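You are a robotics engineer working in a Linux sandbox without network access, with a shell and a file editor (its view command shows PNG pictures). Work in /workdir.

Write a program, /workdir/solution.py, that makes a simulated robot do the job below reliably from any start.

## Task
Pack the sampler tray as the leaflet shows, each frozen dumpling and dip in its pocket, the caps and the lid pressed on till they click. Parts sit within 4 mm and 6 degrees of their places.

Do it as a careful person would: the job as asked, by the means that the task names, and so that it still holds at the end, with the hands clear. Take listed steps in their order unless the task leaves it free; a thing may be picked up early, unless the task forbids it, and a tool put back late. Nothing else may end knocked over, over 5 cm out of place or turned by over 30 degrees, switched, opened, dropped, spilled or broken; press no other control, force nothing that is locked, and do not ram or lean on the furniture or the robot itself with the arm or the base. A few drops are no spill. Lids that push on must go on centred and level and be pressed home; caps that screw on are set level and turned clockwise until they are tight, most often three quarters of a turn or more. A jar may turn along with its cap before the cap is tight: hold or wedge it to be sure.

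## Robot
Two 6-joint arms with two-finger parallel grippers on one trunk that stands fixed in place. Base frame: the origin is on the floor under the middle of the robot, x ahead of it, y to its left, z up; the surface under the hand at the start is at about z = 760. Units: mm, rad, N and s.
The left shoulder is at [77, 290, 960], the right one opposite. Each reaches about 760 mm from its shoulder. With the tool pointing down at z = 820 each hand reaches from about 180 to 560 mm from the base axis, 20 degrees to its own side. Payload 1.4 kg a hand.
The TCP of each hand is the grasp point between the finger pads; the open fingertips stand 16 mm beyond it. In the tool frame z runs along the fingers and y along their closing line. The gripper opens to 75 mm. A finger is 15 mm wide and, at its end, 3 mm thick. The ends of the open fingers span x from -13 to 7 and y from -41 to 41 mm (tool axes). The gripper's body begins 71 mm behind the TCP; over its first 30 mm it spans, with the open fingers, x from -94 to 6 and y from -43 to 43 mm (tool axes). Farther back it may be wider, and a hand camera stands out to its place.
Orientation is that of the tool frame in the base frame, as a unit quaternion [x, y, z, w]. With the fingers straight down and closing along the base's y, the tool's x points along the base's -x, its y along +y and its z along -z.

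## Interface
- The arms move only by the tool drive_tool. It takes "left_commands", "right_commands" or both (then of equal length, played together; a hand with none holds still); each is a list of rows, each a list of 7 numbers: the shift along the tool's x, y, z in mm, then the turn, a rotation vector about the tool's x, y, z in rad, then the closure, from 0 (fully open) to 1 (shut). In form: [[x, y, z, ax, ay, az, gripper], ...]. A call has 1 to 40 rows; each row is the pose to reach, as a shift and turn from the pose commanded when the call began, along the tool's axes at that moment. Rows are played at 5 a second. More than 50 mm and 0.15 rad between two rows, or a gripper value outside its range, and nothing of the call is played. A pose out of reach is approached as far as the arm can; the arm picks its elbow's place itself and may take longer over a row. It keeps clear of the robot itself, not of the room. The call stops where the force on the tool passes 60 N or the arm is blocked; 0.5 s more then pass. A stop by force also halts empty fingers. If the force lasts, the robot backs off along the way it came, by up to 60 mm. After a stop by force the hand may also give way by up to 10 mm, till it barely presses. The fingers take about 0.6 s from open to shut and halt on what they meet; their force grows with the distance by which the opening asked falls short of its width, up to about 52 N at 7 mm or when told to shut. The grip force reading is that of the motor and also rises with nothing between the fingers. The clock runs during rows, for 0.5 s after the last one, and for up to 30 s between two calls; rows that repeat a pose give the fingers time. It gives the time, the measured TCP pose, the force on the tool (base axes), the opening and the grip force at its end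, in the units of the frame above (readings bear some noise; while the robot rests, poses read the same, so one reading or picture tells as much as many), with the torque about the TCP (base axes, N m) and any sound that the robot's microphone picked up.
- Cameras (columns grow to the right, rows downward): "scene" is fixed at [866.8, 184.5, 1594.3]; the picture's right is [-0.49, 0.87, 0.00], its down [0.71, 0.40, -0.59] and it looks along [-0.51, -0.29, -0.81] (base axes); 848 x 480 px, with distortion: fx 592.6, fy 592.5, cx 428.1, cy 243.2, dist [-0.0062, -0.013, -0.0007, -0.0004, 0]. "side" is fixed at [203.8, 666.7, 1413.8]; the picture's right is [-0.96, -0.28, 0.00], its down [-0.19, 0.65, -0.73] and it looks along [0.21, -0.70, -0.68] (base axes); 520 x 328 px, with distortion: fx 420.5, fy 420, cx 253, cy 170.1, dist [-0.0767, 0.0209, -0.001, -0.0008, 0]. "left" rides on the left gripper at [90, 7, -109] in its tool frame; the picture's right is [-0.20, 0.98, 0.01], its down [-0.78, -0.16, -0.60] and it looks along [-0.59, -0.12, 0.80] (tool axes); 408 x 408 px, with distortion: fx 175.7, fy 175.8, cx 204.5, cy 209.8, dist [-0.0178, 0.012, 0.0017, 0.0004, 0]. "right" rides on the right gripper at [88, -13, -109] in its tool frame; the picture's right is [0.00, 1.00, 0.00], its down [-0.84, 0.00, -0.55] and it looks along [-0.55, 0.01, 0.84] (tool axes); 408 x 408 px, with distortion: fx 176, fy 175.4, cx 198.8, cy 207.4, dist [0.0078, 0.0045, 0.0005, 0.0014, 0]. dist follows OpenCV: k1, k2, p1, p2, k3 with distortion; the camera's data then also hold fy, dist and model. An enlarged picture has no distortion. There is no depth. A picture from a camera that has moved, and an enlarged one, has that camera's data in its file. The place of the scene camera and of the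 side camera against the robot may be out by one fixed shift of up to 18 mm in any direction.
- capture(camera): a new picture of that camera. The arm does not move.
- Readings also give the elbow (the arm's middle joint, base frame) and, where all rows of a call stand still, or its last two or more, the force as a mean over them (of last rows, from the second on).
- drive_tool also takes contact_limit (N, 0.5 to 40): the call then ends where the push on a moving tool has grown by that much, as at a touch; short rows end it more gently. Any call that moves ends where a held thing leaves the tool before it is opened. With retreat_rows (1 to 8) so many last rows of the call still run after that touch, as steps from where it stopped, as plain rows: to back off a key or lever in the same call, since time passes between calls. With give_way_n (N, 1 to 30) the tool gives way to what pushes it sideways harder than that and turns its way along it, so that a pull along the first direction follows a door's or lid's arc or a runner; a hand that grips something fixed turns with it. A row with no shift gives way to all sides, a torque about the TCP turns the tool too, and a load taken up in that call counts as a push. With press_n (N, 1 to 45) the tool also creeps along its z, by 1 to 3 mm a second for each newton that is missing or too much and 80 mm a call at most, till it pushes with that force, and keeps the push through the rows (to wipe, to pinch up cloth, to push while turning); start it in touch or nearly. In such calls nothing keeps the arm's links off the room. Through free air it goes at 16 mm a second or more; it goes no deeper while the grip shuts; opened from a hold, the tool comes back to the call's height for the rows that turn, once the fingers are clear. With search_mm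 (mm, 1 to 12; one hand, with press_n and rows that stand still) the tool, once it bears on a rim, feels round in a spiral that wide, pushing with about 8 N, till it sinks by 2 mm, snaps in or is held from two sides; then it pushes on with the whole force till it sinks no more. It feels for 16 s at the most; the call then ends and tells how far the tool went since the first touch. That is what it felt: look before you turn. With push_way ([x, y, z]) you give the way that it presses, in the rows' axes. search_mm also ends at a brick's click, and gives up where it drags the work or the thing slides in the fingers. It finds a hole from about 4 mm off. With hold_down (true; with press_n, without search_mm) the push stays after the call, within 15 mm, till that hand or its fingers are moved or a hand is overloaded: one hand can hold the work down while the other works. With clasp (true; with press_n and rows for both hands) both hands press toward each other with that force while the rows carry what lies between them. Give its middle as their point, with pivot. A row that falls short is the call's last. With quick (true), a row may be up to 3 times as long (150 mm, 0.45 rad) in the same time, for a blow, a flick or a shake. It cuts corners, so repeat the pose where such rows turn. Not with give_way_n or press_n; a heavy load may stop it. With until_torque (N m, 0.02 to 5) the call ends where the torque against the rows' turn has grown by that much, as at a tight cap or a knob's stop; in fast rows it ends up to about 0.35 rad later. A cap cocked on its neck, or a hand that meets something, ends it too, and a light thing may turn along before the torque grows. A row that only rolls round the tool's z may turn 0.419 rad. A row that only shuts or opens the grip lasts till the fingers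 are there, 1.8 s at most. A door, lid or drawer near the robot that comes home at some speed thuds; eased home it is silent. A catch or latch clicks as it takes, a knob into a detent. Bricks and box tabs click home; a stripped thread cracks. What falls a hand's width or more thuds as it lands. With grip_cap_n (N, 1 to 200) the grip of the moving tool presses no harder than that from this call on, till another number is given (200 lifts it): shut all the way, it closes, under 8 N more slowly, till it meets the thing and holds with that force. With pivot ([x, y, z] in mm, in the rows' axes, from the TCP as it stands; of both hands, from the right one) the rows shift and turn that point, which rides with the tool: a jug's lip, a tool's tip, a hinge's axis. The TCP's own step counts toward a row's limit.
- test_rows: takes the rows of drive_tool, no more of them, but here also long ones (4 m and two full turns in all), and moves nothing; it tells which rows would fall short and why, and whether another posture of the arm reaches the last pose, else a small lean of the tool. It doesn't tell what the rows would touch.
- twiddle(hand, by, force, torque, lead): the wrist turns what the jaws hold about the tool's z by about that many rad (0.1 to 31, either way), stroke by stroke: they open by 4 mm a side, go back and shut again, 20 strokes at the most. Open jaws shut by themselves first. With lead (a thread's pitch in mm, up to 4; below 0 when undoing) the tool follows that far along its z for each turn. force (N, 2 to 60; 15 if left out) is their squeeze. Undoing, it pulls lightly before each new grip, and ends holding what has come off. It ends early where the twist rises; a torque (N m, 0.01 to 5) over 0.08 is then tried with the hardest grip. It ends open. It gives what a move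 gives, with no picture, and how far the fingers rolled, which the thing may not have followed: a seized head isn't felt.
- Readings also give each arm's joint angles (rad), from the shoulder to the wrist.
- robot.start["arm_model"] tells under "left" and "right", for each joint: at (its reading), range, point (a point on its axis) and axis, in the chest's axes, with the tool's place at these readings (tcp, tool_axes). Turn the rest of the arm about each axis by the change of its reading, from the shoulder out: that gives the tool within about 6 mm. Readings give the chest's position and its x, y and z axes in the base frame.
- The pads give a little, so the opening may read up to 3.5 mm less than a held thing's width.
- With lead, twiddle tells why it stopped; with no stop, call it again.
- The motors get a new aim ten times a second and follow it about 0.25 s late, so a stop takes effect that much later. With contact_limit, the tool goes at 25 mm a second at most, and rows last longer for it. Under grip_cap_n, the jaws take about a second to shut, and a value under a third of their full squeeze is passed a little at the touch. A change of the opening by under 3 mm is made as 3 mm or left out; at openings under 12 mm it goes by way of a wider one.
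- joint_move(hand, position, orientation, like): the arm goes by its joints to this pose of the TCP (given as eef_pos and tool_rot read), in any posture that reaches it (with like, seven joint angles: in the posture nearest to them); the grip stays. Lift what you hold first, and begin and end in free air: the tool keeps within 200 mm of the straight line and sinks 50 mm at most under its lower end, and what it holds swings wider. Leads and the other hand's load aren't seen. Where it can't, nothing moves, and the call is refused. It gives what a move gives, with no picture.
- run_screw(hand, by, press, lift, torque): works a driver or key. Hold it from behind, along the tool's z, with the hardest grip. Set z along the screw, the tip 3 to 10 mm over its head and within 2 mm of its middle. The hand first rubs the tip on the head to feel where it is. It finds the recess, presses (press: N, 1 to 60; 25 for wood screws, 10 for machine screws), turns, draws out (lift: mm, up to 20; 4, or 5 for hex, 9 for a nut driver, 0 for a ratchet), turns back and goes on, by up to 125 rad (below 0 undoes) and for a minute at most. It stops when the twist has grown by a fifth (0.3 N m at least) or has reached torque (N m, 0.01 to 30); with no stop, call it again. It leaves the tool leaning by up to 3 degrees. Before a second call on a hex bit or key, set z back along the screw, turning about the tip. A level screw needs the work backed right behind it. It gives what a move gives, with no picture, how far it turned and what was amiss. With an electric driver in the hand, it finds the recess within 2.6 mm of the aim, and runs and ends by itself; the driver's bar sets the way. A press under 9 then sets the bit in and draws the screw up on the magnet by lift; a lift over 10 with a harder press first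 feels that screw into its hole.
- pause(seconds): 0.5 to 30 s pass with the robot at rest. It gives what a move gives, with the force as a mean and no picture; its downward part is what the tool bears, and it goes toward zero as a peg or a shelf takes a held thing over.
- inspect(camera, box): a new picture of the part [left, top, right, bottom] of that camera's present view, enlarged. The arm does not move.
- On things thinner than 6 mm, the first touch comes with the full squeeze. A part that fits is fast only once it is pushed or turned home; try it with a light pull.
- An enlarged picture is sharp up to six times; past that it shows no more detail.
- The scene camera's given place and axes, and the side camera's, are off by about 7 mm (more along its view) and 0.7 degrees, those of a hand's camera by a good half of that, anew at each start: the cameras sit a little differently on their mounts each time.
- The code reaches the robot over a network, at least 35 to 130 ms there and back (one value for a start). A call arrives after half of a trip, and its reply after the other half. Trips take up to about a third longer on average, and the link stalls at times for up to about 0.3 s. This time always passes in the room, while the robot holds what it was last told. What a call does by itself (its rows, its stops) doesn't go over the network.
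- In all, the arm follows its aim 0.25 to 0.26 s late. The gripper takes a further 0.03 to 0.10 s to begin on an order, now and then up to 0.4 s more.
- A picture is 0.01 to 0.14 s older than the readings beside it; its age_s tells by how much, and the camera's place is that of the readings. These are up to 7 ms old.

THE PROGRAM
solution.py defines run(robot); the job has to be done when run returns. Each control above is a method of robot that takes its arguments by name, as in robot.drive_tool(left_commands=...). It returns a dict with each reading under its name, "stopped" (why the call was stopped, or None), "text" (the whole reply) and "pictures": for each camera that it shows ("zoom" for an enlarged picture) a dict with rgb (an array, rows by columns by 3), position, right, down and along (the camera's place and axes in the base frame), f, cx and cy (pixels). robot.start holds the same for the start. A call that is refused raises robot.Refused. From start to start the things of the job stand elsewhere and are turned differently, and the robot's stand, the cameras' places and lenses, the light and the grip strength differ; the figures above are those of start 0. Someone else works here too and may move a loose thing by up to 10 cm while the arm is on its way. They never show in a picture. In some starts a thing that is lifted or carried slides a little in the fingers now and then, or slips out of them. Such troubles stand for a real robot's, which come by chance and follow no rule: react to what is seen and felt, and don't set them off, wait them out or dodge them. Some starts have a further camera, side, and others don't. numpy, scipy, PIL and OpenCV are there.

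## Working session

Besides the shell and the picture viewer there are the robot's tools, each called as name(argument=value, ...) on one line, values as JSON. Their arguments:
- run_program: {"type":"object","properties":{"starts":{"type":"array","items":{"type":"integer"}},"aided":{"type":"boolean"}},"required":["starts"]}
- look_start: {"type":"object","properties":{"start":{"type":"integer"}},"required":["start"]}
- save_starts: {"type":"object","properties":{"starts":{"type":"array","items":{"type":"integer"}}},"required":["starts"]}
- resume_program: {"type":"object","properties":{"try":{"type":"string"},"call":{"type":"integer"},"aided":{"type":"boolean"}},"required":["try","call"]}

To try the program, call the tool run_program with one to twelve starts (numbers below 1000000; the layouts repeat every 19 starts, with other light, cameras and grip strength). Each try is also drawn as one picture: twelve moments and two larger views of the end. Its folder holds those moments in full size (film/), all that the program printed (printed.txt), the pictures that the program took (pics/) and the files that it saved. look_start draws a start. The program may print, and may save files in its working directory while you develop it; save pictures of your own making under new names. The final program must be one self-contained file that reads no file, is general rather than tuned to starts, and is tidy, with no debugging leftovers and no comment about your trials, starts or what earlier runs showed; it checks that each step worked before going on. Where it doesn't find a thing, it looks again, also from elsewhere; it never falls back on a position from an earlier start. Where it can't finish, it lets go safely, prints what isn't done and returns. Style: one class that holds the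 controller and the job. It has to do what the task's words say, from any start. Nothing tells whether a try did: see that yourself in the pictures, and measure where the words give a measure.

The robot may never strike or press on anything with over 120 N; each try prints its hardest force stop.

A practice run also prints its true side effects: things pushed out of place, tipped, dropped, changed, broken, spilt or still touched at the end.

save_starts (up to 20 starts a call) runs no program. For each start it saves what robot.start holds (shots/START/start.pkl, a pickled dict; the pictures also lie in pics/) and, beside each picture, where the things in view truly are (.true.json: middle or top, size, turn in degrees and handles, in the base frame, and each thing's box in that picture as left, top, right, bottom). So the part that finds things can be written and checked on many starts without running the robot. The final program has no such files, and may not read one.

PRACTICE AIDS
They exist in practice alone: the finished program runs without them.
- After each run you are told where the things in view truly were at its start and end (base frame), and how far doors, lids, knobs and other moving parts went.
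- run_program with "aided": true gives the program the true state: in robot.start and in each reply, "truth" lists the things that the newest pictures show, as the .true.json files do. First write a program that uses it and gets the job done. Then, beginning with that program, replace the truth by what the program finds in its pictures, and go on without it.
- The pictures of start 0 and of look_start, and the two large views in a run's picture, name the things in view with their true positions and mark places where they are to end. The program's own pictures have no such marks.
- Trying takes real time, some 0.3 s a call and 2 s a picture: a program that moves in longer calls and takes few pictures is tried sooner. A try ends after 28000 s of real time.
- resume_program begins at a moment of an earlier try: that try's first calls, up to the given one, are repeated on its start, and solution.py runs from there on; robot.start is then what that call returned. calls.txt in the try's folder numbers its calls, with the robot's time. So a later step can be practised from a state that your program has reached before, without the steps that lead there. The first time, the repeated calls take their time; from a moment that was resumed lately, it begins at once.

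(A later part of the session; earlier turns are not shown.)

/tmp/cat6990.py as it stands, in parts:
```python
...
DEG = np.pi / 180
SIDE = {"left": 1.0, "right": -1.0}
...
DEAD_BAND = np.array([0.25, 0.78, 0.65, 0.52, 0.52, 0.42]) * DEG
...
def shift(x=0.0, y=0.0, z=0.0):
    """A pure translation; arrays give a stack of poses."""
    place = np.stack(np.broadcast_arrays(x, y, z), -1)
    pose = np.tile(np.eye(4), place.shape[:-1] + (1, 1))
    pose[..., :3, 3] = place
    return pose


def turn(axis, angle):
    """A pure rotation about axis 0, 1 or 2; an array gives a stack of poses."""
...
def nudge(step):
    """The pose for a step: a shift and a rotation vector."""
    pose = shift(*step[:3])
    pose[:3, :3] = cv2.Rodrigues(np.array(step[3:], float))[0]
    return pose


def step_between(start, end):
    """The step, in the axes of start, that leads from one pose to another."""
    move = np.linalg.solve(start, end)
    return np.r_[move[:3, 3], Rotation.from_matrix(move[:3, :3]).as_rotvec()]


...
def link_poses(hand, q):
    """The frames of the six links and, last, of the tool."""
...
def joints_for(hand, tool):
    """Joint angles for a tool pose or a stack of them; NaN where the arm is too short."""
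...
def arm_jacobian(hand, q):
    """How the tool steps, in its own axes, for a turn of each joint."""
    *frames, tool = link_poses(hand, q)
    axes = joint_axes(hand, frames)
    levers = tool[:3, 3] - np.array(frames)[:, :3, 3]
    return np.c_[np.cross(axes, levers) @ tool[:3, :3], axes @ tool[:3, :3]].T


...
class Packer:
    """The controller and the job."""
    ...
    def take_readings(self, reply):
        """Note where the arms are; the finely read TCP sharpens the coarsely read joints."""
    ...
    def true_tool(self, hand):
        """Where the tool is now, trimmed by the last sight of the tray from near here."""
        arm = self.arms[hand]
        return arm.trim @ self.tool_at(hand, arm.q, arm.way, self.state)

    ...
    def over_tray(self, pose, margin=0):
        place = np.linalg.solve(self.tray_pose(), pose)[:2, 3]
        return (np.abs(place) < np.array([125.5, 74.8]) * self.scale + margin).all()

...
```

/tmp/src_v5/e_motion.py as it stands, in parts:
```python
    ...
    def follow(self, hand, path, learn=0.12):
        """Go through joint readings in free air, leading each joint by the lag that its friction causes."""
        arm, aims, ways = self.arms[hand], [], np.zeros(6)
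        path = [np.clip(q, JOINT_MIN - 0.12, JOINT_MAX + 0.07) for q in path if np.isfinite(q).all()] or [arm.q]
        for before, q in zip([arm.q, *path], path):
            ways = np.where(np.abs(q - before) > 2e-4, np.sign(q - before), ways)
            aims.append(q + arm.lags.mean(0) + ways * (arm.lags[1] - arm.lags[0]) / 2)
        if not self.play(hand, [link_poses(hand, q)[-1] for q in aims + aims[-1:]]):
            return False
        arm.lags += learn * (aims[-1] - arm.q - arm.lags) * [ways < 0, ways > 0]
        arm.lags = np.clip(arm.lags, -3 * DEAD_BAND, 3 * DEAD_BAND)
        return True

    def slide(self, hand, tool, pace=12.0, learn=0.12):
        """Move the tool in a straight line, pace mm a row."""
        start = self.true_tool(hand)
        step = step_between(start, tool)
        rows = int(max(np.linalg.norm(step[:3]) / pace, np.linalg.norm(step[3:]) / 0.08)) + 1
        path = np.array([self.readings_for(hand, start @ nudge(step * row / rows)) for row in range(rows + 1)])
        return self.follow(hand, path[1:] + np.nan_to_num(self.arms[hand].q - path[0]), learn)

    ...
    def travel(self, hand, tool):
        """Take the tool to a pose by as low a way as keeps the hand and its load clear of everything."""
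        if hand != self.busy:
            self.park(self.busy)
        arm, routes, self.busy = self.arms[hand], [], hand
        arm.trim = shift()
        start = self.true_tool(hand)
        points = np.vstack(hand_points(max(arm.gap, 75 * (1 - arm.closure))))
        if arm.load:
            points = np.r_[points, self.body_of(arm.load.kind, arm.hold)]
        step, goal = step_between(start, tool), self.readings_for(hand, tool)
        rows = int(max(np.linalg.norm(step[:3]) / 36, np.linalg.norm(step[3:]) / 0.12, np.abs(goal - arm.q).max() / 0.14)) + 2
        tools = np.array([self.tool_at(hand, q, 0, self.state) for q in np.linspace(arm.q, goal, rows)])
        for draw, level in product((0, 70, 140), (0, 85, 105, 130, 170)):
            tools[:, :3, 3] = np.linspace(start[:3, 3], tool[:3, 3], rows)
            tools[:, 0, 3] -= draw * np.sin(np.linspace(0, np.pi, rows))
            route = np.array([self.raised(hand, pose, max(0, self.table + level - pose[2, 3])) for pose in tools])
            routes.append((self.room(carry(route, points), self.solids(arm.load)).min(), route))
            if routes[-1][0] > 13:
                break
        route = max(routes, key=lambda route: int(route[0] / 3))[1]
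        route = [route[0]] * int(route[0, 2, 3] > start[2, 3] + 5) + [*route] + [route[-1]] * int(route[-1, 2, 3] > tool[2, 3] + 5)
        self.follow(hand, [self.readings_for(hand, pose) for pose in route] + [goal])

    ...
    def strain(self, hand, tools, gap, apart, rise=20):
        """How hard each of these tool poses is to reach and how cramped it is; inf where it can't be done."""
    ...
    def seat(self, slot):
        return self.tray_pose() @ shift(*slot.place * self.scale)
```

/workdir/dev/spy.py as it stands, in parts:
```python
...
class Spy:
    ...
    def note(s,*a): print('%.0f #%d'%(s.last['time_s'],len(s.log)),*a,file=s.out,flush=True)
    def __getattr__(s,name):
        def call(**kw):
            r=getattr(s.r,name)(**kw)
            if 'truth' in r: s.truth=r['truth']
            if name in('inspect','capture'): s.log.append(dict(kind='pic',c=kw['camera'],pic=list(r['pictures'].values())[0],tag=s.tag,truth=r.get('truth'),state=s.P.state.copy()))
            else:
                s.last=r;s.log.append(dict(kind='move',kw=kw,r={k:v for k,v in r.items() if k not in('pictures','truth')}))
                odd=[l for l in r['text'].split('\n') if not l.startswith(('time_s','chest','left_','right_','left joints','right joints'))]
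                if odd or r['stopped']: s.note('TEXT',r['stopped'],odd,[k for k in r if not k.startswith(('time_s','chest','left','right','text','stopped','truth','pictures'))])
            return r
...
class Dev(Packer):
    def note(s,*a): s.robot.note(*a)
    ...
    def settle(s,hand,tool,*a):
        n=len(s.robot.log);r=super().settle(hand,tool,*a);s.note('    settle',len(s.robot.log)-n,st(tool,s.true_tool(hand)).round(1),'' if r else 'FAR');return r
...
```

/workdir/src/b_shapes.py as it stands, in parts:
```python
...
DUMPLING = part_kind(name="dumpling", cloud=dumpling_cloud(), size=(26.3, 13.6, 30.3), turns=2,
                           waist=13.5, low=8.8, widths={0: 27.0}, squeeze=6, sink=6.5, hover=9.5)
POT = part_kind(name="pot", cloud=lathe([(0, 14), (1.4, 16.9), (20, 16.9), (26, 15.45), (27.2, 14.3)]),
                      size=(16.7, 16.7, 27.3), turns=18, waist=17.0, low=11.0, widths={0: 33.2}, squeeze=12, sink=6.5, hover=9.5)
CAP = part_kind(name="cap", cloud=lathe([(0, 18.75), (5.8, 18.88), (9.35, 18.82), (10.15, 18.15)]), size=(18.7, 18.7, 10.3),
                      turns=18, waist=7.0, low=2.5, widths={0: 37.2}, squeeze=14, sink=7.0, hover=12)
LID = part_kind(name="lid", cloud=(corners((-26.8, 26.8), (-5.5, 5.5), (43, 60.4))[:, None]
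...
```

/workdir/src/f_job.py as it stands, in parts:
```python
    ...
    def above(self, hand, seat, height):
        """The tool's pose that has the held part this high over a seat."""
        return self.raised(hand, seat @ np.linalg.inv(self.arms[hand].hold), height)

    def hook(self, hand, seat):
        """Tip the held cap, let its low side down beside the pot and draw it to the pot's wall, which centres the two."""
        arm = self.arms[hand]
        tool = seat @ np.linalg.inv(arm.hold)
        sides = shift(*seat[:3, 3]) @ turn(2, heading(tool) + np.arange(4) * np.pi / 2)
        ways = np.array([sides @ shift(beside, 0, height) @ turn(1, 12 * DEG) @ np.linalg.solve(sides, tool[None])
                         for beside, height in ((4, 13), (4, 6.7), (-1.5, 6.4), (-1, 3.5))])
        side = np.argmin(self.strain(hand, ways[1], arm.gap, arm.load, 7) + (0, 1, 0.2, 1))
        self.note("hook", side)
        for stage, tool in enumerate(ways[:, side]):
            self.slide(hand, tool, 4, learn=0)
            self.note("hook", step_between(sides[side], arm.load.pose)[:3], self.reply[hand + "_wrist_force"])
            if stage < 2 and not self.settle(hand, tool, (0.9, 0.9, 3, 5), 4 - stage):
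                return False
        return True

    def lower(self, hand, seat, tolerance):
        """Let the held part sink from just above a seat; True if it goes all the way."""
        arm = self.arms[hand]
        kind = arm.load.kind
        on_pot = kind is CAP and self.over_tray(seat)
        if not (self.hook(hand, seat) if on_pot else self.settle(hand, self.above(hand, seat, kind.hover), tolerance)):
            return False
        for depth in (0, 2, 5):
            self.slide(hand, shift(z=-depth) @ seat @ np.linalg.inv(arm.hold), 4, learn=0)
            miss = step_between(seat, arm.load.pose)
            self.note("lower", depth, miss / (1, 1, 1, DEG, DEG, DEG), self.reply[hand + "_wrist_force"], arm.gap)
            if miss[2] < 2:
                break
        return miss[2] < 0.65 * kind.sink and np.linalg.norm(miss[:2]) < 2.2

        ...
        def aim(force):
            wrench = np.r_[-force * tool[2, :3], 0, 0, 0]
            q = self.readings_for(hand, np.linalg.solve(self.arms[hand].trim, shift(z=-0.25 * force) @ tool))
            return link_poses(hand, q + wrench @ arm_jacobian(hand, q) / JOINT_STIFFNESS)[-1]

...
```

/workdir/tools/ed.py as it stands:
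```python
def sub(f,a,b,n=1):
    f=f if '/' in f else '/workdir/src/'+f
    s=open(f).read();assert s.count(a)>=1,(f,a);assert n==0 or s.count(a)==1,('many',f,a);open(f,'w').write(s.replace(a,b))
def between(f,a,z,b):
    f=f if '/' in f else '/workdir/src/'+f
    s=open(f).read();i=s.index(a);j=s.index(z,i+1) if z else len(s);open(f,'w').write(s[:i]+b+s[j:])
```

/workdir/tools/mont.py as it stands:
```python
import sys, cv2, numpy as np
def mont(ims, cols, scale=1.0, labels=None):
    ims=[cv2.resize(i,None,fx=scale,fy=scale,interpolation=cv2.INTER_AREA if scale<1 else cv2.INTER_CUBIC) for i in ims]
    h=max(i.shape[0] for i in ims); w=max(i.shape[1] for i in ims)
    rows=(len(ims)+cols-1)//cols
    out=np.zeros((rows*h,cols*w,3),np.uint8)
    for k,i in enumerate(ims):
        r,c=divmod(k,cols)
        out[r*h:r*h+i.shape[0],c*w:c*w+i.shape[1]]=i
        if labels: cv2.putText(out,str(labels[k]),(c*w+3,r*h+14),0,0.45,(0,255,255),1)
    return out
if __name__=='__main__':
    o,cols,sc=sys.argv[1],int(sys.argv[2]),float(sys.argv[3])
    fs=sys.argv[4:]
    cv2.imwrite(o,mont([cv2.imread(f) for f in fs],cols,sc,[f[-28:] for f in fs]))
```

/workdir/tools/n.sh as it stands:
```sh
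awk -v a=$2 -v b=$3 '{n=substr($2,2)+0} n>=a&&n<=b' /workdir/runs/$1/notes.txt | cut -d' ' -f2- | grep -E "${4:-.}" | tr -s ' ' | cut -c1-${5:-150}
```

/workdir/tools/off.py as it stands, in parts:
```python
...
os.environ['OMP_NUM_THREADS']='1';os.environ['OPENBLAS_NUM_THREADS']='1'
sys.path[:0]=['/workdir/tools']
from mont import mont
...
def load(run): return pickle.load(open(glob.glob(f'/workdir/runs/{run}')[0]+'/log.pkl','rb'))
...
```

```bash
cd /workdir && for r in 9 11 48 37 26 53 24 4 16 13; do echo "== $r"; awk '/ STEP /{on=($NF=="cap")} /DROPS/{on=0} on' runs/018_start$r/notes.txt | grep -E "MOVE|lower| check |SETBACK|True" | cut -d' ' -f2- | tr -s ' ' | sed 's/\] \[.*//' | cut -c1-90; done
```

```text
== 9
#528 MOVE right [ 351. -239. 754.] yaw -0 lean 0 pitch 6 cost 0.1 to slot
#549 lower 0 [ 1.68 0.02 1.32 0.23 -0.56 -0.16
#553 check white cap 0.95 [-1. 1.7 0.63 0.24 -0.52 0. ]
#553 MOVE right [ 541. -424. 753.] yaw -0 lean 0 pitch 12 cost 0.2 to slot
#578 lower 0 [ 5.57 1.19 3.83 0.2 -1.4 -0.2 
#579 lower 2 [ 5.19 1.18 3.55 0.16 -1.32 0. 
#580 lower 5 [ 5.3 1.56 2.42 0.23 -1.2 -0.08
#589 lower 0 [ 2.45 -0.5 -0.15 -0.2 -0.28 0.04
#597 lower 0 [ 1.48 1.36 0.37 0.32 -0.54 0.27
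#601 check white cap 0.98 [-1.2 1.62 0.68 -0.37 0.18 -0. ]
== 11
#556 MOVE right [310. -86. 759.] yaw -0 lean 0 pitch 6 cost 0.1 to slot
#580 lower 0 [ 1.88 0.03 1.43 0. -0.6 -0.26
#584 check white cap 0.86 [-0.08 0.67 1.53 -1.01 0.13 -0. ]
#584 MOVE right [218. -56. 761.] yaw -0 lean 0 pitch -0 cost 0.2 to slot
#604 lower 0 [ 0.42 -0.79 1.48 -0.04 -0.37 0.12
#608 check white cap 0.97 [ 0.28 1.12 0.95 0.48 0.46 -0. ]
== 48
#479 MOVE right [402. -98. 764.] yaw -0 lean 0 pitch 30 cost 1.1 to slot
#506 lower 0 [ 4.42 0.67 5.49 -0.05 -0.96 0.31
#507 lower 2 [ 5.37 -0.12 2.42 -0.14 -1.38 -0.07
#508 lower 5 [ 5.21 -0.12 2.21 -0.04 -1.34 -0.04
#519 lower 0 [ 0.45 1.29 1.85 0.1 -0.62 0.07
#523 check white cap 0.9 [ 0.48 -0.68 1.24 -0.34 -0.39 -0. ]
#523 MOVE right [381. 17. 764.] yaw -0 lean 0 pitch 18 cost 0.6 to slot
#547 lower 0 [ 0.78 1.19 1.74 -0.25 -0.52 0.19
#551 check white cap 0.97 [-0.9 0.17 1.32 -0.21 -0.3 -0. ]
== 37
#461 MOVE right [ 251. -161. 760.] yaw -0 lean 0 pitch 6 cost 0.1 to slot
#491 lower 0 [ 1.05 0.87 1.2 -0.06 -0.57 0.19
#495 check white cap 0.96 [-0.66 1.31 0.94 -0.51 -0.38 -0. ]
#495 MOVE right [ 246. -248. 759.] yaw -0 lean 0 pitch 6 cost 0.1 to slot
#514 lower 0 [ 0.7 -0.94 1.4 -0.07 -0.52 -0.06
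#518 check white cap 0.98 [ 0.98 0.26 1.21 -0.19 0.12 0. ]
== 26
#190 MOVE right [ 372. -229. 763.] yaw -0 lean 0 pitch 24 cost 0.7 to slot
#217 lower 0 [ 2.88 -0.4 4.83 -0.15 -0.84 0.16
#218 lower 2 [ 2.73 -0.37 4.71 -0.06 -0.86 -0.06
#219 lower 5 [ 3.74 -0.41 4.33 -0.08 -1.1 0.06
#232 lower 0 [ 0.87 -1.14 1.62 0.13 -0.5 0.02
#236 check white cap 0.92 [ 0.86 1.58 0.96 -0.61 -0.64 -0. ]
#237 check white cap 0.92 [ 0.8 1.68 0.77 -0.63 -0.6 0. ]
#240 check white cap 0.94 [ 0.83 1.59 0.89 -0.15 -0.19 -0. ]
#243 check white cap 0.97 [ 0.74 1.63 0.61 -0.27 -0.47 -0. ]
#243 MOVE right [ 579. -210. 792.] yaw -0 lean 0 pitch 24 cost 0.9 to slot
#267 lower 0 [ 0.5 -1.09 2.99 0.18 -0.49 0.13
#268 lower 2 [ 1.17 -0.43 2.34 -0.19 -0.44 -0.21
#269 lower 5 [ 2.55 -0.74 -0.08 -0.2 -0.86 0.05
#278 lower 0 [ 0.96 -0.24 1.82 0.03 -0.67 0.13
#282 check white cap 0.93 [-0.12 1.06 1.06 -0.83 -0.47 0. ]
#289 press 12 [-1.01 -0.05 -2.46
#292 MOVE right [ 384. -154. 763.] yaw -0 lean 0 pitch 12 cost 0.3 to slot
#314 lower 0 [ 1.34 -0.54 3.4 0.46 -0.68 -0.39
#315 lower 2 [ 1.91 0.22 1.75 0.34 -0.36 -0.04
#319 check white cap 0.99 [-0.41 1.04 0.81 -0.17 -0.23 0. ]
#320 check white cap 0.99 [-0.4 0.99 0.83 -0.14 -0.24 -0. ]
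#323 check white cap 0.92 [-0.29 0.98 0.51 0.11 0.43 0. ]
#326 check white cap 0.97 [-0.25 0.87 0.92 0.09 -0.17 -0. ]
#326 MOVE right [ 519. -216. 792.] yaw -0 lean 0 pitch 18 cost 0.4 to slot
#348 lower 0 [ 0.57 -1.78 0.62 0.35 -0.42 -0.11
#352 check white cap 0.98 [ 1.59 1.11 0.99 -0.36 -0.2 -0. ]
#360 press 12 [-0.65 -0.31 -1.56
== 53
#200 MOVE right [ 433. -231. 758.] yaw -0 lean 0 pitch 30 cost 1.2 to slot
#226 lower 0 [ 1.31 0.26 1.7 0.15 -0.47 0.18
#230 check white cap 0.97 [-0.5 -0.49 1.36 -0.39 -0.02 0. ]
#231 check white cap 0.97 [-0.53 -0.48 1.32 -0.4 0.09 0. ]
#234 check white cap 0.96 [-0.56 -0.55 1.43 -0.4 -0.07 0. ]
#237 check white cap 0.98 [-0.5 -0.51 1.38 0.29 -0.36 -0. ]
#237 MOVE right [ 644. -193. 786.] yaw -0 lean 0 pitch 36 cost 1.5 to slot
#262 lower 0 [ 1.43 1.68 1.01 -0.28 -0.42 0.37
#272 lower 0 [ 1.02 1.63 0.87 -0.2 -0.31 0.33
#276 check white cap 0.96 [-1.37 -0.05 1.38 -0.47 -0.06 0. ]
#290 press 36 [6.11 1.27 2.19
#292 MOVE right [ 499. -393. 758.] yaw -0 lean 0 pitch 18 cost 0.5 to slot
#302 SETBACK
#303 MOVE right [ 499. -393. 757.] yaw -0 lean 0 pitch 18 cost 0.5 to slot
#313 SETBACK
#314 MOVE right [ 500. -393. 759.] yaw -0 lean 0 pitch 18 cost 0.5 to slot
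#324 SETBACK
#325 MOVE right [ 500. -393. 759.] yaw -0 lean 0 pitch 18 cost 0.5 to slot
#335 SETBACK
#336 MOVE right [ 500. -393. 758.] yaw -0 lean 0 pitch 18 cost 0.5 to slot
#346 SETBACK
#347 MOVE right [ 499. -393. 758.] yaw -0 lean 0 pitch 18 cost 0.5 to slot
#357 SETBACK
== 24
#198 MOVE left [ 416. -132. 757.] yaw -0 lean 0 pitch 36 cost 1.8 to slot
#236 lower 0 [ 3.46 -1.63 5.82 0.18 -1.05 -0.16
#237 lower 2 [ 3.45 -0.98 5.21 0.14 -0.89 -0.03
#238 lower 5 [ 6.11 -1.57 5.3 -0.09 -1.46 -0.02
#250 lower 0 [ 3.04 -3.15 5.44 -0.08 -0.6 -0.15
#251 lower 2 [ 5.66 -2.55 4.76 -0.11 -1.36 -0.17
#252 lower 5 [ 5.58 -2.49 4.47 -0.1 -1.37 -0.17
#265 lower 0 [ 1.7 -2.81 1.55 0.1 -0.4 -0.23
#275 lower 0 [ 1.35 -0.76 3.45 0.31 -0.95 0.07
#276 lower 2 [ 1.59 -0.93 1.34 0.12 -0.61 -0.04
#280 check white cap 0.86 [-0.44 -0.57 1.96 0.4 0.11 0. ]
#281 check white cap 0.86 [-0.09 -0.54 1.66 0.3 -0.01 0. ]
#284 check white cap 0.95 [ 0.43 -0.34 1.01 -0.14 -0.03 0. ]
#287 check white cap 0.92 [ 0.37 -0.47 1.2 0.3 -0.42 0. ]
#287 MOVE left [607. 46. 786.] yaw -0 lean 0 pitch 42 cost 2.2 to slot
#313 lower 0 [ 2.63 -0.67 5.38 -0.2 -0.49 -0.1 
#314 lower 2 [ 4.57 -0.7 5.3 -0.23 -0.88 -0.09
#315 lower 5 [ 6.52 -0.77 5.38 -0.28 -1.57 -0.08
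#329 lower 0 [ 0.95 -0.89 1.47 -0.36 -0.17 -0.07
#333 check white cap 0.89 [ 0.38 0.39 1.17 -0.03 -0.14 -0. ]
#345 press 12 [-0.25 1.03 -4.38
#348 MOVE right [283. 119. 756.] yaw -0 lean 0 pitch 36 cost 1.5 to slot
#379 lower 0 [ 3.64 -3.02 5.98 0.01 -0.63 -0.08
#380 lower 2 [ 6.7 -2.66 4.82 -0.15 -1.57 -0.13
#381 lower 5 [ 6.67 -2.35 4.96 -0.2 -1.48 -0.03
#393 lower 0 [ 4.54 -4.94 5.3 -0.14 -1. -0.33
#394 lower 2 [ 6.24 -4.69 4.73 -0.37 -1.64 -0.31
#395 lower 5 [ 6.45 -4.13 4.53 -0.24 -1.72 -0.19
#406 lower 0 [ 3.75 -2.49 5.22 0.06 -1.12 -0.15
#407 lower 2 [ 3.41 -2.36 4.75 -0.19 -1.03 -0.09
#408 lower 5 [ 4.86 -2.24 4.83 -0.33 -1.44 -0.22
#421 lower 0 [ 5.66 -3.34 7.21 -0.3 -1.49 -0.17
#422 lower 2 [ 7.02 -2.52 6.93 -0.22 -1.9 -0. 
#423 lower 5 [ 7.12 -2.62 6.9 -0.28 -1.79 -0.03
#433 lower 0 [ 7.68 -1.42 9.85 -0.32 -2.02 -0.15
#434 lower 2 [ 8.14 -0.51 8.94 -0.16 -2.28 0.14
#435 lower 5 [ 9.09 -1.01 9.69 -0.22 -2.17 0.02
#451 lower 0 [ 7.43 -0.75 8.34 -0.21 -1.83 -0.2 
#452 lower 2 [ 7.62 0.34 7.52 0.04 -1.82 0.03
#453 lower 5 [ 7.58 -0.29 7.64 -0.16 -1.87 -0. 
#453 SETBACK
#458 lower 0 [ 3.29 -2.06 3.99 -0.31 -0.57 -0.07
#459 lower 2 [ 3.01 -1.58 3.71 -0.22 -0.56 -0.01
#460 lower 5 [ 3.31 -1.71 3.68 -0.25 -0.65 -0.01
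#463 MOVE right [285. 123. 762.] yaw -0 lean 0 pitch 36 cost 1.5 to slot
#486 lower 0 [ 4.39 4.38 5.39 0.37 -1.13 0.25
#487 lower 2 [ 4.65 3.31 4.84 0.15 -1.36 0.09
#488 lower 5 [ 4.92 3.37 4.74 0.39 -1.34 0.18
#498 lower 0 [ 0.18 2.38 0.99 -0.18 -0.61 0.16
#508 lower 0 [ 1.19 -0.33 0.66 0.14 -0.27 0.03
#512 check white cap 0.97 [ 0.17 -0.37 1.41 -0.13 -0.14 -0. ]
#513 check white cap 0.96 [ 0.07 -0.53 1.55 -0.13 -0.15 -0. ]
#516 check white cap 0.96 [ 0.66 -0.17 0.97 0.01 0.09 -0. ]
#519 check white cap 0.97 [ 0.02 -0.69 1.62 -0.1 -0.07 -0. ]
#519 MOVE right [576. 3. 786.] yaw -0 lean 0 pitch 36 cost 2.0 to slot
#544 lower 0 [-0.17 1.61 1. -0.18 -0.09 0.09
#548 check white cap 0.97 [-1.94 -0.89 1.71 -0.24 -0.23 -0. ]
#559 press 18 [-3.99 -2.92 -7.44
== 4
#232 MOVE right [ 371. -471. 753.] yaw -0 lean 0 pitch 6 cost 0.1 to slot
#260 lower 0 [-0.12 0.72 1.04 0.05 -0.08 -0.24
#264 check white cap 0.93 [-0.1 0.88 0.71 0.87 0.65 -0. ]
#265 check white cap 0.93 [-0.09 0.86 0.8 0.84 0.59 -0. ]
#268 check white cap 0.86 [-0.1 0.77 0.43 0.23 0.39 -0. ]
#271 check white cap 0.94 [ 0.21 -0.22 1.59 0.18 -0.11 -0. ]
#271 MOVE right [ 488. -243. 780.] yaw -0 lean 0 pitch 12 cost 0.2 to slot
#300 lower 0 [-0.13 0.3 1.27 -0.08 -0.22 0.23
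#304 check white cap 0.95 [-0.36 -0.29 1.11 -0.03 -0.32 0. ]
#312 press 12 [-0.51 0.61 -2.89
#315 MOVE right [ 522. -364. 753.] yaw -0 lean 0 pitch 12 cost 0.2 to slot
#339 lower 0 [ 1.53 0.76 1.17 -0.04 -0.35 0.06
#343 check white cap 0.97 [-0.75 0.89 1.55 -0.23 -0.3 -0. ]
#344 check white cap 0.97 [-0.82 0.93 1.49 -0.2 -0.35 -0. ]
#347 check white cap 0.9 [-0.68 1.03 1.12 0.23 -0.17 0. ]
#350 check white cap 0.98 [-0.83 1.09 1.18 0.07 -0.43 -0. ]
#350 MOVE right [ 430. -260. 780.] yaw -0 lean 0 pitch 6 cost 0.1 to slot
#373 lower 0 [ 0.68 0.15 1.18 0.05 -0.43 0.08
#377 check white cap 0.94 [ 0.37 1.44 0.94 0.5 0.21 -0. ]
#386 press 18 [-0.5 0.51 -3.67
== 16
#239 MOVE right [ 293. -320. 750.] yaw -0 lean 0 pitch 6 cost 0.1 to slot
#261 lower 0 [ 1.14 -0.39 0.63 -0.16 -0.69 0.41
#265 check white cap 0.96 [-0.09 1.24 0.66 -0.31 -0.24 0. ]
#266 check white cap 0.96 [-0.11 1.31 0.57 -0.27 -0.19 0. ]
#269 check white cap 0.85 [ 0.08 1.36 0.17 0.19 -0.32 0. ]
#272 check white cap 0.95 [-0.16 1.23 0.33 -0.44 -0.2 -0. ]
#272 MOVE right [ 431. -239. 778.] yaw -0 lean 0 pitch 6 cost 0.1 to slot
#296 lower 0 [ 0.64 -0.16 0.96 0.23 -0.67 0.14
#300 check white cap 0.97 [ 0.04 -0.2 0.86 -0.35 -0.24 -0. ]
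#309 press 18 [-1.54 -0.03 -2.53
#312 MOVE right [ 217. -336. 753.] yaw -0 lean 0 pitch -12 cost 0.4 to slot
#334 lower 0 [-0.57 0.01 1.64 0.02 0.11 0.34
#338 check white cap 0.98 [ 0.79 -0.13 1.6 -0.35 -0.17 0. ]
#339 check white cap 0.98 [ 0.84 -0.09 1.64 -0.33 -0.14 0. ]
#342 check white cap 0.88 [ 1.05 0.1 0.99 0.12 -0.35 0. ]
#345 check white cap 0.97 [ 0.71 0.17 0.55 -0.06 -0.29 0. ]
#345 MOVE right [ 369. -240. 779.] yaw -0 lean 0 pitch 6 cost 0.0 to slot
#367 lower 0 [ 1.65 -0.86 1.25 -0.08 -0.37 -0.08
#371 check white cap 0.98 [ 0.29 1.48 0.94 -0.07 -0.18 0. ]
#380 press 18 [ 0.05 0.43 -2.38
== 13
#208 MOVE right [ 329. -154. 762.] yaw -0 lean 0 pitch 12 cost 0.2 to slot
#231 lower 0 [ 0.06 -1.41 0.68 -0.02 -0.2 -0.03
#235 check white cap 0.96 [ 1.2 0.37 0.86 -0.56 -0.26 -0. ]
#236 check white cap 0.96 [ 1.13 0.4 0.78 -0.55 0.02 -0. ]
#239 check white cap 0.82 [ 1.29 0.67 -0.59 0.37 -0.06 0. ]
#242 check white cap 0.93 [ 1.03 0.21 0.49 0.36 -0.15 -0. ]
#242 MOVE right [ 490. -134. 790.] yaw -0 lean 0 pitch 12 cost 0.3 to slot
#265 lower 0 [ 0.27 -0.19 0.52 0.11 -0.22 -0.26
#269 check white cap 0.96 [-0.7 0.55 0.57 -0.74 0.09 -0. ]
#278 press 18 [-1.76 0.31 -3.07
#281 MOVE right [329. -83. 763.] yaw -0 lean 0 pitch 6 cost 0.1 to slot
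#301 lower 0 [-0.11 0.6 0.79 -0.14 -0.21 0.04
#305 check white cap 0.97 [-0.54 -0.14 0.91 0.29 -0.36 0. ]
#306 check white cap 0.97 [-0.54 -0.08 0.87 0.35 -0.11 -0. ]
#309 check white cap 0.89 [-0.4 -0.11 0.61 0.74 -0.61 0. ]
#312 check white cap 0.97 [-0.36 -0.23 1.43 0.23 -0.23 0. ]
#312 MOVE right [ 431. -125. 791.] yaw -0 lean 0 pitch 6 cost 0.2 to slot
#337 lower 0 [ 0.75 0.64 1.34 0.02 -0.44 -0.26
#341 check white cap 0.97 [-0.38 0.48 1.06 0.22 -0.28 0. ]
#352 press 24 [-0.31 -0.29 -3.25
```

```bash
cd /workdir && sh tools/n.sh 018_start53 276 303 . 200 | grep -v "stops so far: 1'\] "; echo; sh tools/n.sh 018_start24 215 252 "hook|lower|settle|held|tray" 130;  sh tools/n.sh 018_start24 362 395 "hook|lower|settle|held|tray" 130
```

```text
#276 tray sup 0.94 shown 0.19 sur 0.4 [-0. 0.1 0.1 0. 0. 0.1] 
#276 check_slot_whitecap sup 0.96 shown 1.00 sur 0.8 [-1.4 -0. 1.4 -0.5 -0.1 0. ] sc 1.01 fit-true [-0.3 -0.5 0.4] yaw -0 tilt 0
#276 check white cap 0.96 [-1.37 -0.05 1.38 -0.47 -0.06 0. ]
#276 STEP 11 white cap
#278 tray sup 0.94 shown 0.26 sur 0.6 [-0.1 -0.5 0. -0. 0. 0. ] 
#283 settle 3 [ 0.4 0. 1.1 0. 0.1 -0.1] 
#285 press 6 [-0.38 0.03 -1.07] [0.4, 0.0, 4.9] False
#286 press 12 [-1.38 -0.14 -3.77] [1.6, 0.4, 12.7] False
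#287 press 18 [-3.26 -0.36 -6.5 ] [0.4, 1.0, 17.9] False
#288 press 24 [ -6.03 -0.9 -11.23] [1.7, 0.1, 24.3] False
#289 press 30 [ -8.75 -1.42 -19.11] [0.6, 0.3, 27.4] False
#290 TEXT stopped in row 3 (right hand): the arm was blocked (hand on something outside); the commanded pose is now the measured one ['heard: snap', 'stops so far: 1', 'stopped in row 3 (right hand): 
#290 press 36 [6.11 1.27 2.19] [-3.8, -0.6, 0.9] True
#292 STEP 12 white cap
#292 MOVE right [ 499. -393. 758.] yaw -0 lean 0 pitch 18 cost 0.5 to slot
#294 confirm_whitecap sup 0.97 shown 1.00 sur 0.3 [-0. -0.4 -0.4 -0.1 0. 0. ] sc 1.01 fit-true [ 1.1 -1.5 -1.6] yaw 0 tilt 0
#302 settle 7 [ 9. 3.9 -3.6 -1. 2.9 0.4] FAR
#302 SETBACK
#303 STEP 12 white cap
#303 MOVE right [ 499. -393. 757.] yaw -0 lean 0 pitch 18 cost 0.5 to slot

#216 held_whitecap sup 0.81 shown 0.73 sur 2.1 [-2.1 -0.7 0.6 -0.4 -0.8 -0. ] sc 0.00 fit-true [ 1.4 -3.6 -1.9] yaw -0 tilt 1
#218 tray sup 0.61 shown 0.34 sur 1.0 [ 0.3 -0.9 0.1 -0. 0. -0.2] 
#218 tray sup 0.61 shown 0.34 sur 0.3 [ 0.3 -0.9 0.1 -0. 0. -0.1] 
#220 tray sup 0.74 shown 0.71 sur 0.6 [-1.3 1.2 -0.3 0. 0.1 -0.2] 
#222 tray sup 0.61 shown 0.39 sur 1.2 [ 1.6 -1. 0.2 -0. -0.1 0.1] 
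#222 tray sup 0.61 shown 0.39 sur 0.4 [ 1.6 -1. 0.2 0. -0. 0.1] 
#222 held_whitecap sup 0.80 shown 0.70 sur 1.0 [-1.8 -0.1 0.8 0.1 0.4 -0. ] sc 0.00 fit-true [ 1.5 -2.1 0.7] yaw -0 tilt 1
#224 tray sup 0.70 shown 0.34 sur 1.3 [ 0.7 -1.4 -0.1 -0.2 -0. 0.1] 
#224 held_whitecap sup 0.87 shown 0.72 sur 0.4 [-0.8 0.1 0.3 0.2 0.1 -0. ] sc 0.00 fit-true [ 0.2 0.1 -0.5] yaw -0 tilt 0
#224 hook 0
#225 hook [ 1.6 0.35 11.19] [2.7, -2.0, -0.9]
#229 settle 4 [ 1. -0. 1. 0.1 0.4 0. ] 
#230 hook [ 0.65 0.19 13.31] [-0.5, -0.3, 1.1]
#233 settle 3 [0.9 1.2 0.4 0.2 0.8 0.4] 
#234 hook [-5.07 0.09 11.8 ] [-1.3, 1.9, -0.2]
#235 hook [-4.03 0.01 8.24] [0.1, 0.4, 1.8]
#236 lower 0 [ 3.46 -1.63 5.82 0.18 -1.05 -0.16] [-1.8, 1.1, 1.1] 35.2
#237 lower 2 [ 3.45 -0.98 5.21 0.14 -0.89 -0.03] [-0.7, 0.5, 1.0] 35.2
#238 lower 5 [ 6.11 -1.57 5.3 -0.09 -1.46 -0.02] [-2.5, 0.9, 3.5] 35.2
#240 tray sup 0.67 shown 0.31 sur 0.8 [-0.2 0.4 0.1 -0. -0. -0.2] 
#240 held_whitecap sup 0.90 shown 0.72 sur 0.2 [-0.1 0. 0. -0.3 -0.4 0. ] sc 0.00 fit-true [ 0.9 -0.4 -0.4] yaw -0 tilt 1
#240 hook 0
#241 hook [ 2.98 0.84 11.67] [2.6, -0.6, -0.7]
#245 settle 4 [-0.1 -0.7 0.7 0.2 0.1 -0. ] 
#246 hook [ 2.03 0.66 10.5 ] [-1.3, 0.2, 0.2]
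#247 settle 1 [ 0.5 0.2 0.5 -0.2 0.6 0. ] 
#248 hook [-4.62 1.04 9.37] [-2.4, 1.9, 1.0]
#249 hook [-5.65 0.03 7.87] [0.6, -0.4, 0.3]
#250 lower 0 [ 3.04 -3.15 5.44 -0.08 -0.6 -0.15] [-4.6, 2.8, 1.1] 35.2
#251 lower 2 [ 5.66 -2.55 4.76 -0.11 -1.36 -0.17] [1.7, -0.6, 4.7] 35.2
#252 lower 5 [ 5.58 -2.49 4.47 -0.1 -1.37 -0.17] [-1.4, 0.8, 3.9] 35.2
#364 held_whitecap sup 0.77 shown 0.70 sur 0.8 [ 0.7 -0.2 -0.3 0.1 0.2 0. ] sc 0.00 fit-true [-0.4 1.6 -0.3] yaw -0 tilt 0
#366 tray sup 0.86 shown 0.35 sur 1.8 [ 1.4 0.8 -0.5 -0. -0.2 -0.2] 
#366 held_whitecap sup 0.85 shown 0.72 sur 0.3 [ 0.5 -0.1 -0.3 0.1 -0.2 0. ] sc 0.00 fit-true [ 0.2 -0.2 -0.1] yaw -0 tilt 1
#368 tray sup 0.80 shown 0.41 sur 0.9 [-0.1 -0.3 -0. -0. 0.1 0. ] 
#368 held_whitecap sup 0.89 shown 0.72 sur 0.1 [ 0. 0. 0. 0.2 -0.2 0. ] sc 0.00 fit-true [0.7 0.3 0.1] yaw -0 tilt 0
#368 hook 0
#369 hook [ 3.83 -0.74 9.71] [3.0, 2.3, -1.1]
#372 settle 3 [-0.4 -0.1 0.1 0.2 0.6 -0.5] 
#373 hook [2.49 0.63 7.15] [-0.4, -0.3, 0.8]
#376 settle 3 [-0.8 -4.7 -0.9 0.4 0.7 0.1] 
#377 hook [-5.51 1.98 10.21] [-1.1, -1.0, 0.5]
#378 hook [-5.76 2.64 9.2 ] [0.8, -0.3, 0.2]
#379 lower 0 [ 3.64 -3.02 5.98 0.01 -0.63 -0.08] [0.1, -1.0, -0.1] 34.8
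#380 lower 2 [ 6.7 -2.66 4.82 -0.15 -1.57 -0.13] [-1.6, -1.6, 3.1] 34.8
#381 lower 5 [ 6.67 -2.35 4.96 -0.2 -1.48 -0.03] [-2.5, -1.1, 2.2] 34.8
#383 tray sup 0.78 shown 0.40 sur 1.7 [-0.6 0.3 -0. 0.1 0.1 0.1] 
#383 held_whitecap sup 0.87 shown 0.70 sur 0.7 [ 0.3 -0.1 -0.1 -0.6 1.9 -0. ] sc 0.00 fit-true [0.4 0.1 0.3] yaw -0 tilt 3
#383 hook 0
#384 hook [ 4.49 -2.08 11.63] [2.0, 1.1, -0.4]
#386 settle 2 [-0. -0. 0. -1.4 -0.1 -0.3] 
#387 hook [5.15 4.15 6.56] [-0.4, 0.0, 0.8]
#390 settle 3 [-0.5 0.3 -0.2 0.8 0.5 0.3] 
#391 hook [-4.66 -0.35 8.97] [-1.9, -0.1, 0.8]
#392 hook [-5.59 0.05 8.97] [-0.3, -0.2, 1.4]
#393 lower 0 [ 4.54 -4.94 5.3 -0.14 -1. -0.33] [-3.0, -2.0, 0.0] 34.8
#394 lower 2 [ 6.24 -4.69 4.73 -0.37 -1.64 -0.31] [0.8, -0.5, 4.6] 34.8
#395 lower 5 [ 6.45 -4.13 4.53 -0.24 -1.72 -0.19] [-1.4, -1.0, 5.8] 34.8
```

```bash
cd /workdir && cat > /tmp/e3.py <<'EOF'
import sys;sys.path[:0]=['/workdir/tools']
from ed import *
between('f_job.py','    def hook(self','        for depth in (0, 2, 5)','''    def creep(self, hand, joint, frame, axis, target):
        """Turn one joint alone, which keeps to its path, till the load is down to a target along an axis of a frame."""
        arm = self.arms[hand]
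        lags = arm.lags.copy()
        rate = frame[:3, axis] @ self.true_tool(hand)[:3, :3] @ arm_jacobian(hand, arm.q)[:3, joint]
        for share in (0.75, 1, 1):
            rest = step_between(frame, arm.load.pose)[axis] - target
            if rest > 0.8:
                self.follow(hand, [arm.q - np.eye(6)[joint] * share * rest / rate], learn=0.55)
                self.note("creep", joint, step_between(frame, arm.load.pose)[:3], self.reply[hand + "_wrist_force"])
        arm.lags = lags

    def hook(self, hand, seat):
        """Tip the held cap, let its low side down beside the pot and draw it to the pot's wall, which centres the two."""
        arm = self.arms[hand]
        x, y, z = seat[:3, 3] - (60, 300 * SIDE[hand], 960)
        sides = shift(*seat[:3, 3]) @ turn(2, np.arctan2(y, x) + np.array([0, np.pi]))
        arc = -5.5 * z / np.hypot(x, y) * np.array([1, -1])
        tools = sides @ shift(arc, 4.5, 11.5) @ turn(0, -10 * DEG) @ np.linalg.inv(sides) @ seat @ np.linalg.inv(arm.hold)
        best = self.strain(hand, tools, arm.gap, arm.load, 0).argmin()
        self.slide(hand, tools[best])
        if not self.settle(hand, tools[best], (0.8, 1.5, 2, 5)):
            return False
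        for joint, axis, target in ((1, 2, 5.7), (0, 1, -2), (1, 2, 2.7)):
            self.creep(hand, joint, sides[best], axis, target)
        return step_between(seat, arm.load.pose)[2] < 5.5

    def lower(self, hand, seat, tolerance):
        """Let the held part sink from just above a seat; True if it goes all the way."""
        arm = self.arms[hand]
        kind = arm.load.kind
        if kind is CAP and self.over_tray(seat):
            return self.hook(hand, seat)
        if not self.settle(hand, self.above(hand, seat, kind.hover), tolerance):
            return False
''')
sub('b_shapes.py','squeeze=6,','squeeze=18,')
sub('b_shapes.py','squeeze=12,','squeeze=18,')
sub('b_shapes.py','squeeze=14, sink=7.0, hover=12','squeeze=18, sink=7.0, hover=13')
sub('e_motion.py','''        arm.lags += learn * (aims[-1] - arm.q - arm.lags) * [ways < 0, ways > 0]
        arm.lags = np.clip(arm.lags, -3 * DEAD_BAND, 3 * DEAD_BAND)
''','''        arm.lags += learn * (aims[-1] - arm.q - arm.lags) * [ways < 0, ways > 0]
        arm.lags = np.clip(arm.lags, -3 * DEAD_BAND, 3 * DEAD_BAND)
        if learn and (np.abs(aims[-1] - arm.q) > 3 * DEAD_BAND + 0.4 * DEG).any():  # the commanded pose isn't what it seemed
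            self.note("RESYNC", (aims[-1] - arm.q) / DEAD_BAND)
            arm.aim, arm.lags = link_poses(hand, arm.q + DEAD_BAND * arm.way)[-1], np.array([-DEAD_BAND, DEAD_BAND])
''')
sub('e_motion.py','''        rows = int(max(np.linalg.norm(step[:3]) / 36,''','''        if not np.isfinite(goal).all():
            return
        rows = int(max(np.linalg.norm(step[:3]) / 36,''')
sub('/workdir/dev/spy.py',"'right joints'))]","'right joints','stops so far'))]")
EOF
python /tmp/e3.py; cd tools; cat > t_sync.py <<'EOF'
from off import *
for d in sorted(glob.glob('/workdir/runs/%s*'%sys.argv[1])):
    run=os.path.basename(d);L=load(run);P=Packer(SimpleNamespace(start=L['start']));R=[];F=[]
    for n,e in enumerate(L['log']):
        if e['kind']!='move': continue
        h='left' if 'left_commands' in e['kw'] else 'right';a=P.arms[h];a.aim=a.aim@nudge(e['kw'][h+'_commands'][-1][:6]);P.take_readings(e['r'])
        if e['r']['stopped'] or 'out of reach' in e['r']['text']: a.aim=link_poses(h,a.q)[-1];F.append(n+1)
        if a.gap>3: R.append(np.abs(joints_for(h,a.aim)-a.q)/DEAD_BAND)
    print(run,np.nanpercentile(R,95,axis=0).round(1),np.nanmax(R,0).round(1),F)
EOF
python t_sync.py 018; grep -h "press.*True" ../runs/01[678]*/notes.txt | awk '{print $4}' | sort -n | uniq -c | tr '\n' ' '; grep -l "blocked" ../runs/01[2-8]*/notes.txt
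```

```text
018_start11 [1.2 1.5 1.4 1.8 1.4 1.6] [2.3 2.1 3.1 3.  1.9 2.3] []
018_start13 [1.4 1.5 1.6 1.7 1.4 1.4] [2.1 1.9 2.2 2.8 1.8 1.9] []
018_start16 [2.3 1.8 2.1 2.4 1.5 1.7] [4.9 2.5 4.  3.9 2.2 2.6] []
018_start24 [2.2 2.1 1.8 2.7 1.5 1.7] [3.8 3.5 5.5 5.8 1.8 2.7] []
018_start26 [1.3 1.7 1.5 1.9 1.6 1.5] [2.1 2.2 2.6 2.5 2.  2.3] []
018_start37 [1.4 1.6 1.5 2.1 1.3 1.4] [2.4 1.9 2.6 3.8 1.6 1.8] []
018_start4 [1.8 1.6 2.2 2.1 1.6 1.7] [3.8 2.3 4.5 3.3 2.  2.3] []
018_start48 [1.4 1.8 1.7 2.3 1.3 1.4] [2.3 2.4 2.7 3.  2.2 1.9] []
018_start53 [1.7 3.9 3.  9.5 4.7 2.4] [15.5  5.7  9.3 11.4  9.5  7.2] [290]
018_start9 [1.5 1.8 1.9 2.  1.4 1.6] [2.9 2.5 4.1 2.6 1.8 2.8] []
     13 12      17 18       4 24       2 30      10 36       7 42 ../runs/014_start48/notes.txt
../runs/017_start53/notes.txt
../runs/018_start53/notes.txt
```

```bash
cd /workdir/tools; cat > t_block.py <<'EOF'
from off import *
import re
R=[]
for d in sorted(glob.glob('/workdir/runs/01[4-8]*')):
    run=os.path.basename(d);W={}
    for l in open(d+'/notes.txt'):
        if ' STEP ' in l: kind=l.split()[-1]
        m=re.match(r'\d+ #(\d+) press (\d+) \[(.*?)\].* (True|False)',l)
        if m: W[int(m[1])]=kind,int(m[2]),m[3],m[4]
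    if not W: continue
    L=load(run);P=Packer(SimpleNamespace(start=L['start']))
    for n,e in enumerate(L['log']):
        if e['kind']!='move' or not any('commands' in k for k in e['kw']): continue
        h='left' if 'left_commands' in e['kw'] else 'right';a=P.arms[h];a.aim=a.aim@nudge(e['kw'][h+'_commands'][-1][:6]);P.take_readings(e['r'])
        if n+1 in W and W[n+1][1]>=24 and (W[n+1][3]=='False' or e['r']['stopped'] or W[n+1][1]>=36):
            s=step_between(link_poses(h,a.q)[-1],a.aim);R.append((np.linalg.norm(s[:3]),run,W[n+1][0],W[n+1][1],W[n+1][3],(joints_for(h,a.aim)-a.q)[1:4].round(2),'r %.0f'%np.linalg.norm(link_poses(h,a.q)[-1][:2,3]-(60,300*SIDE[h])),e['r'][h+'_wrist_force'][2],str(e['r']['stopped'])[:60]))
        if e['r']['stopped'] or 'out of reach' in e['r']['text']: a.aim=link_poses(h,a.q)[-1]
R.sort(key=lambda r:-r[0])
for r in R[:16]+[r for r in R[16:] if r[-1]!='None']: print('%.0f'%r[0],*r[1:])
EOF
python t_block.py; grep -h -B3 blocked ../runs/017_start53/notes.txt ../runs/014_start48/notes.txt | cut -c1-150
```

```text
262 018_start53 cap 36 True [0.28 0.12 0.37] r 594 0.9 stopped in row 3 (right hand): the arm was blocked (hand on 
260 017_start53 cap 36 False [0.28 0.13 0.36] r 592 7.5 stopped in row 3 (right hand): the arm was blocked (hand on 
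221 016_start53 cap 36 True [0.23 0.14 0.26] r 581 33.3 None
196 018_start53 cap 30 False [0.2  0.11 0.26] r 579 27.4 None
196 017_start53 cap 30 False [0.19 0.12 0.25] r 578 28.5 None
187 016_start53 cap 42 True [0.25 0.14 0.09] r 526 40.0 None
186 016_start53 cap 30 False [0.19 0.12 0.21] r 581 27.2 None
182 017_start20 lid 36 True [0.22 0.13 0.2 ] r 531 33.3 None
164 018_start53 cap 24 False [0.17 0.09 0.21] r 582 24.3 None
162 017_start53 cap 24 False [0.16 0.09 0.2 ] r 580 22.5 None
161 016_start53 cap 36 False [0.21 0.12 0.07] r 526 32.5 None
159 017_start3 cap 42 True [0.23 0.11 0.04] r 496 38.6 None
159 017_start24 lid 36 True [0.22 0.13 0.12] r 491 36.5 None
156 017_start3 lid 42 True [0.23 0.12 0.04] r 494 39.9 None
155 016_start53 cap 24 False [0.16 0.1  0.16] r 584 22.8 None
154 017_start20 lid 30 False [0.18 0.11 0.16] r 532 28.5 None
849 #595 press 18 [-4.05 -0.4  -7.43] [0.3, -0.2, 17.6] False
850 #596 press 24 [ -6.39  -0.73 -11.73] [-1.0, -0.1, 22.5] False
851 #597 press 30 [ -8.48  -1.22 -19.02] [0.5, 0.9, 28.5] False
853 #598 TEXT stopped in row 3 (right hand): the arm was blocked (hand on something outside); the commanded pose is now the measured one ['stops so fa
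--
271 #183     locate_teallid sup 0.88 shown 1.00 sur 0.4 [-2.5  5.2  0.8  0.  -0.   5.3] sc 0.81 fit-true [-3.3 -2.2  0.8] yaw 1 tilt 0
289 #197 TEXT None ["left hand out of reach, approached as far as the arm can: row 1 (row 1: the arm can't take that pose from this posture; short by 
290 #199 TEXT None ['left hand out of reach, approached as far as the arm can: row 2 (row 2: the arm is stretched; short by 36.0 mm and 0.087 rad)'] [
297 #201 TEXT stopped in row 28 (left hand): the arm was blocked; the commanded pose is now the measured one ['stops so far: 1', 'stopped in row 28 (l
```

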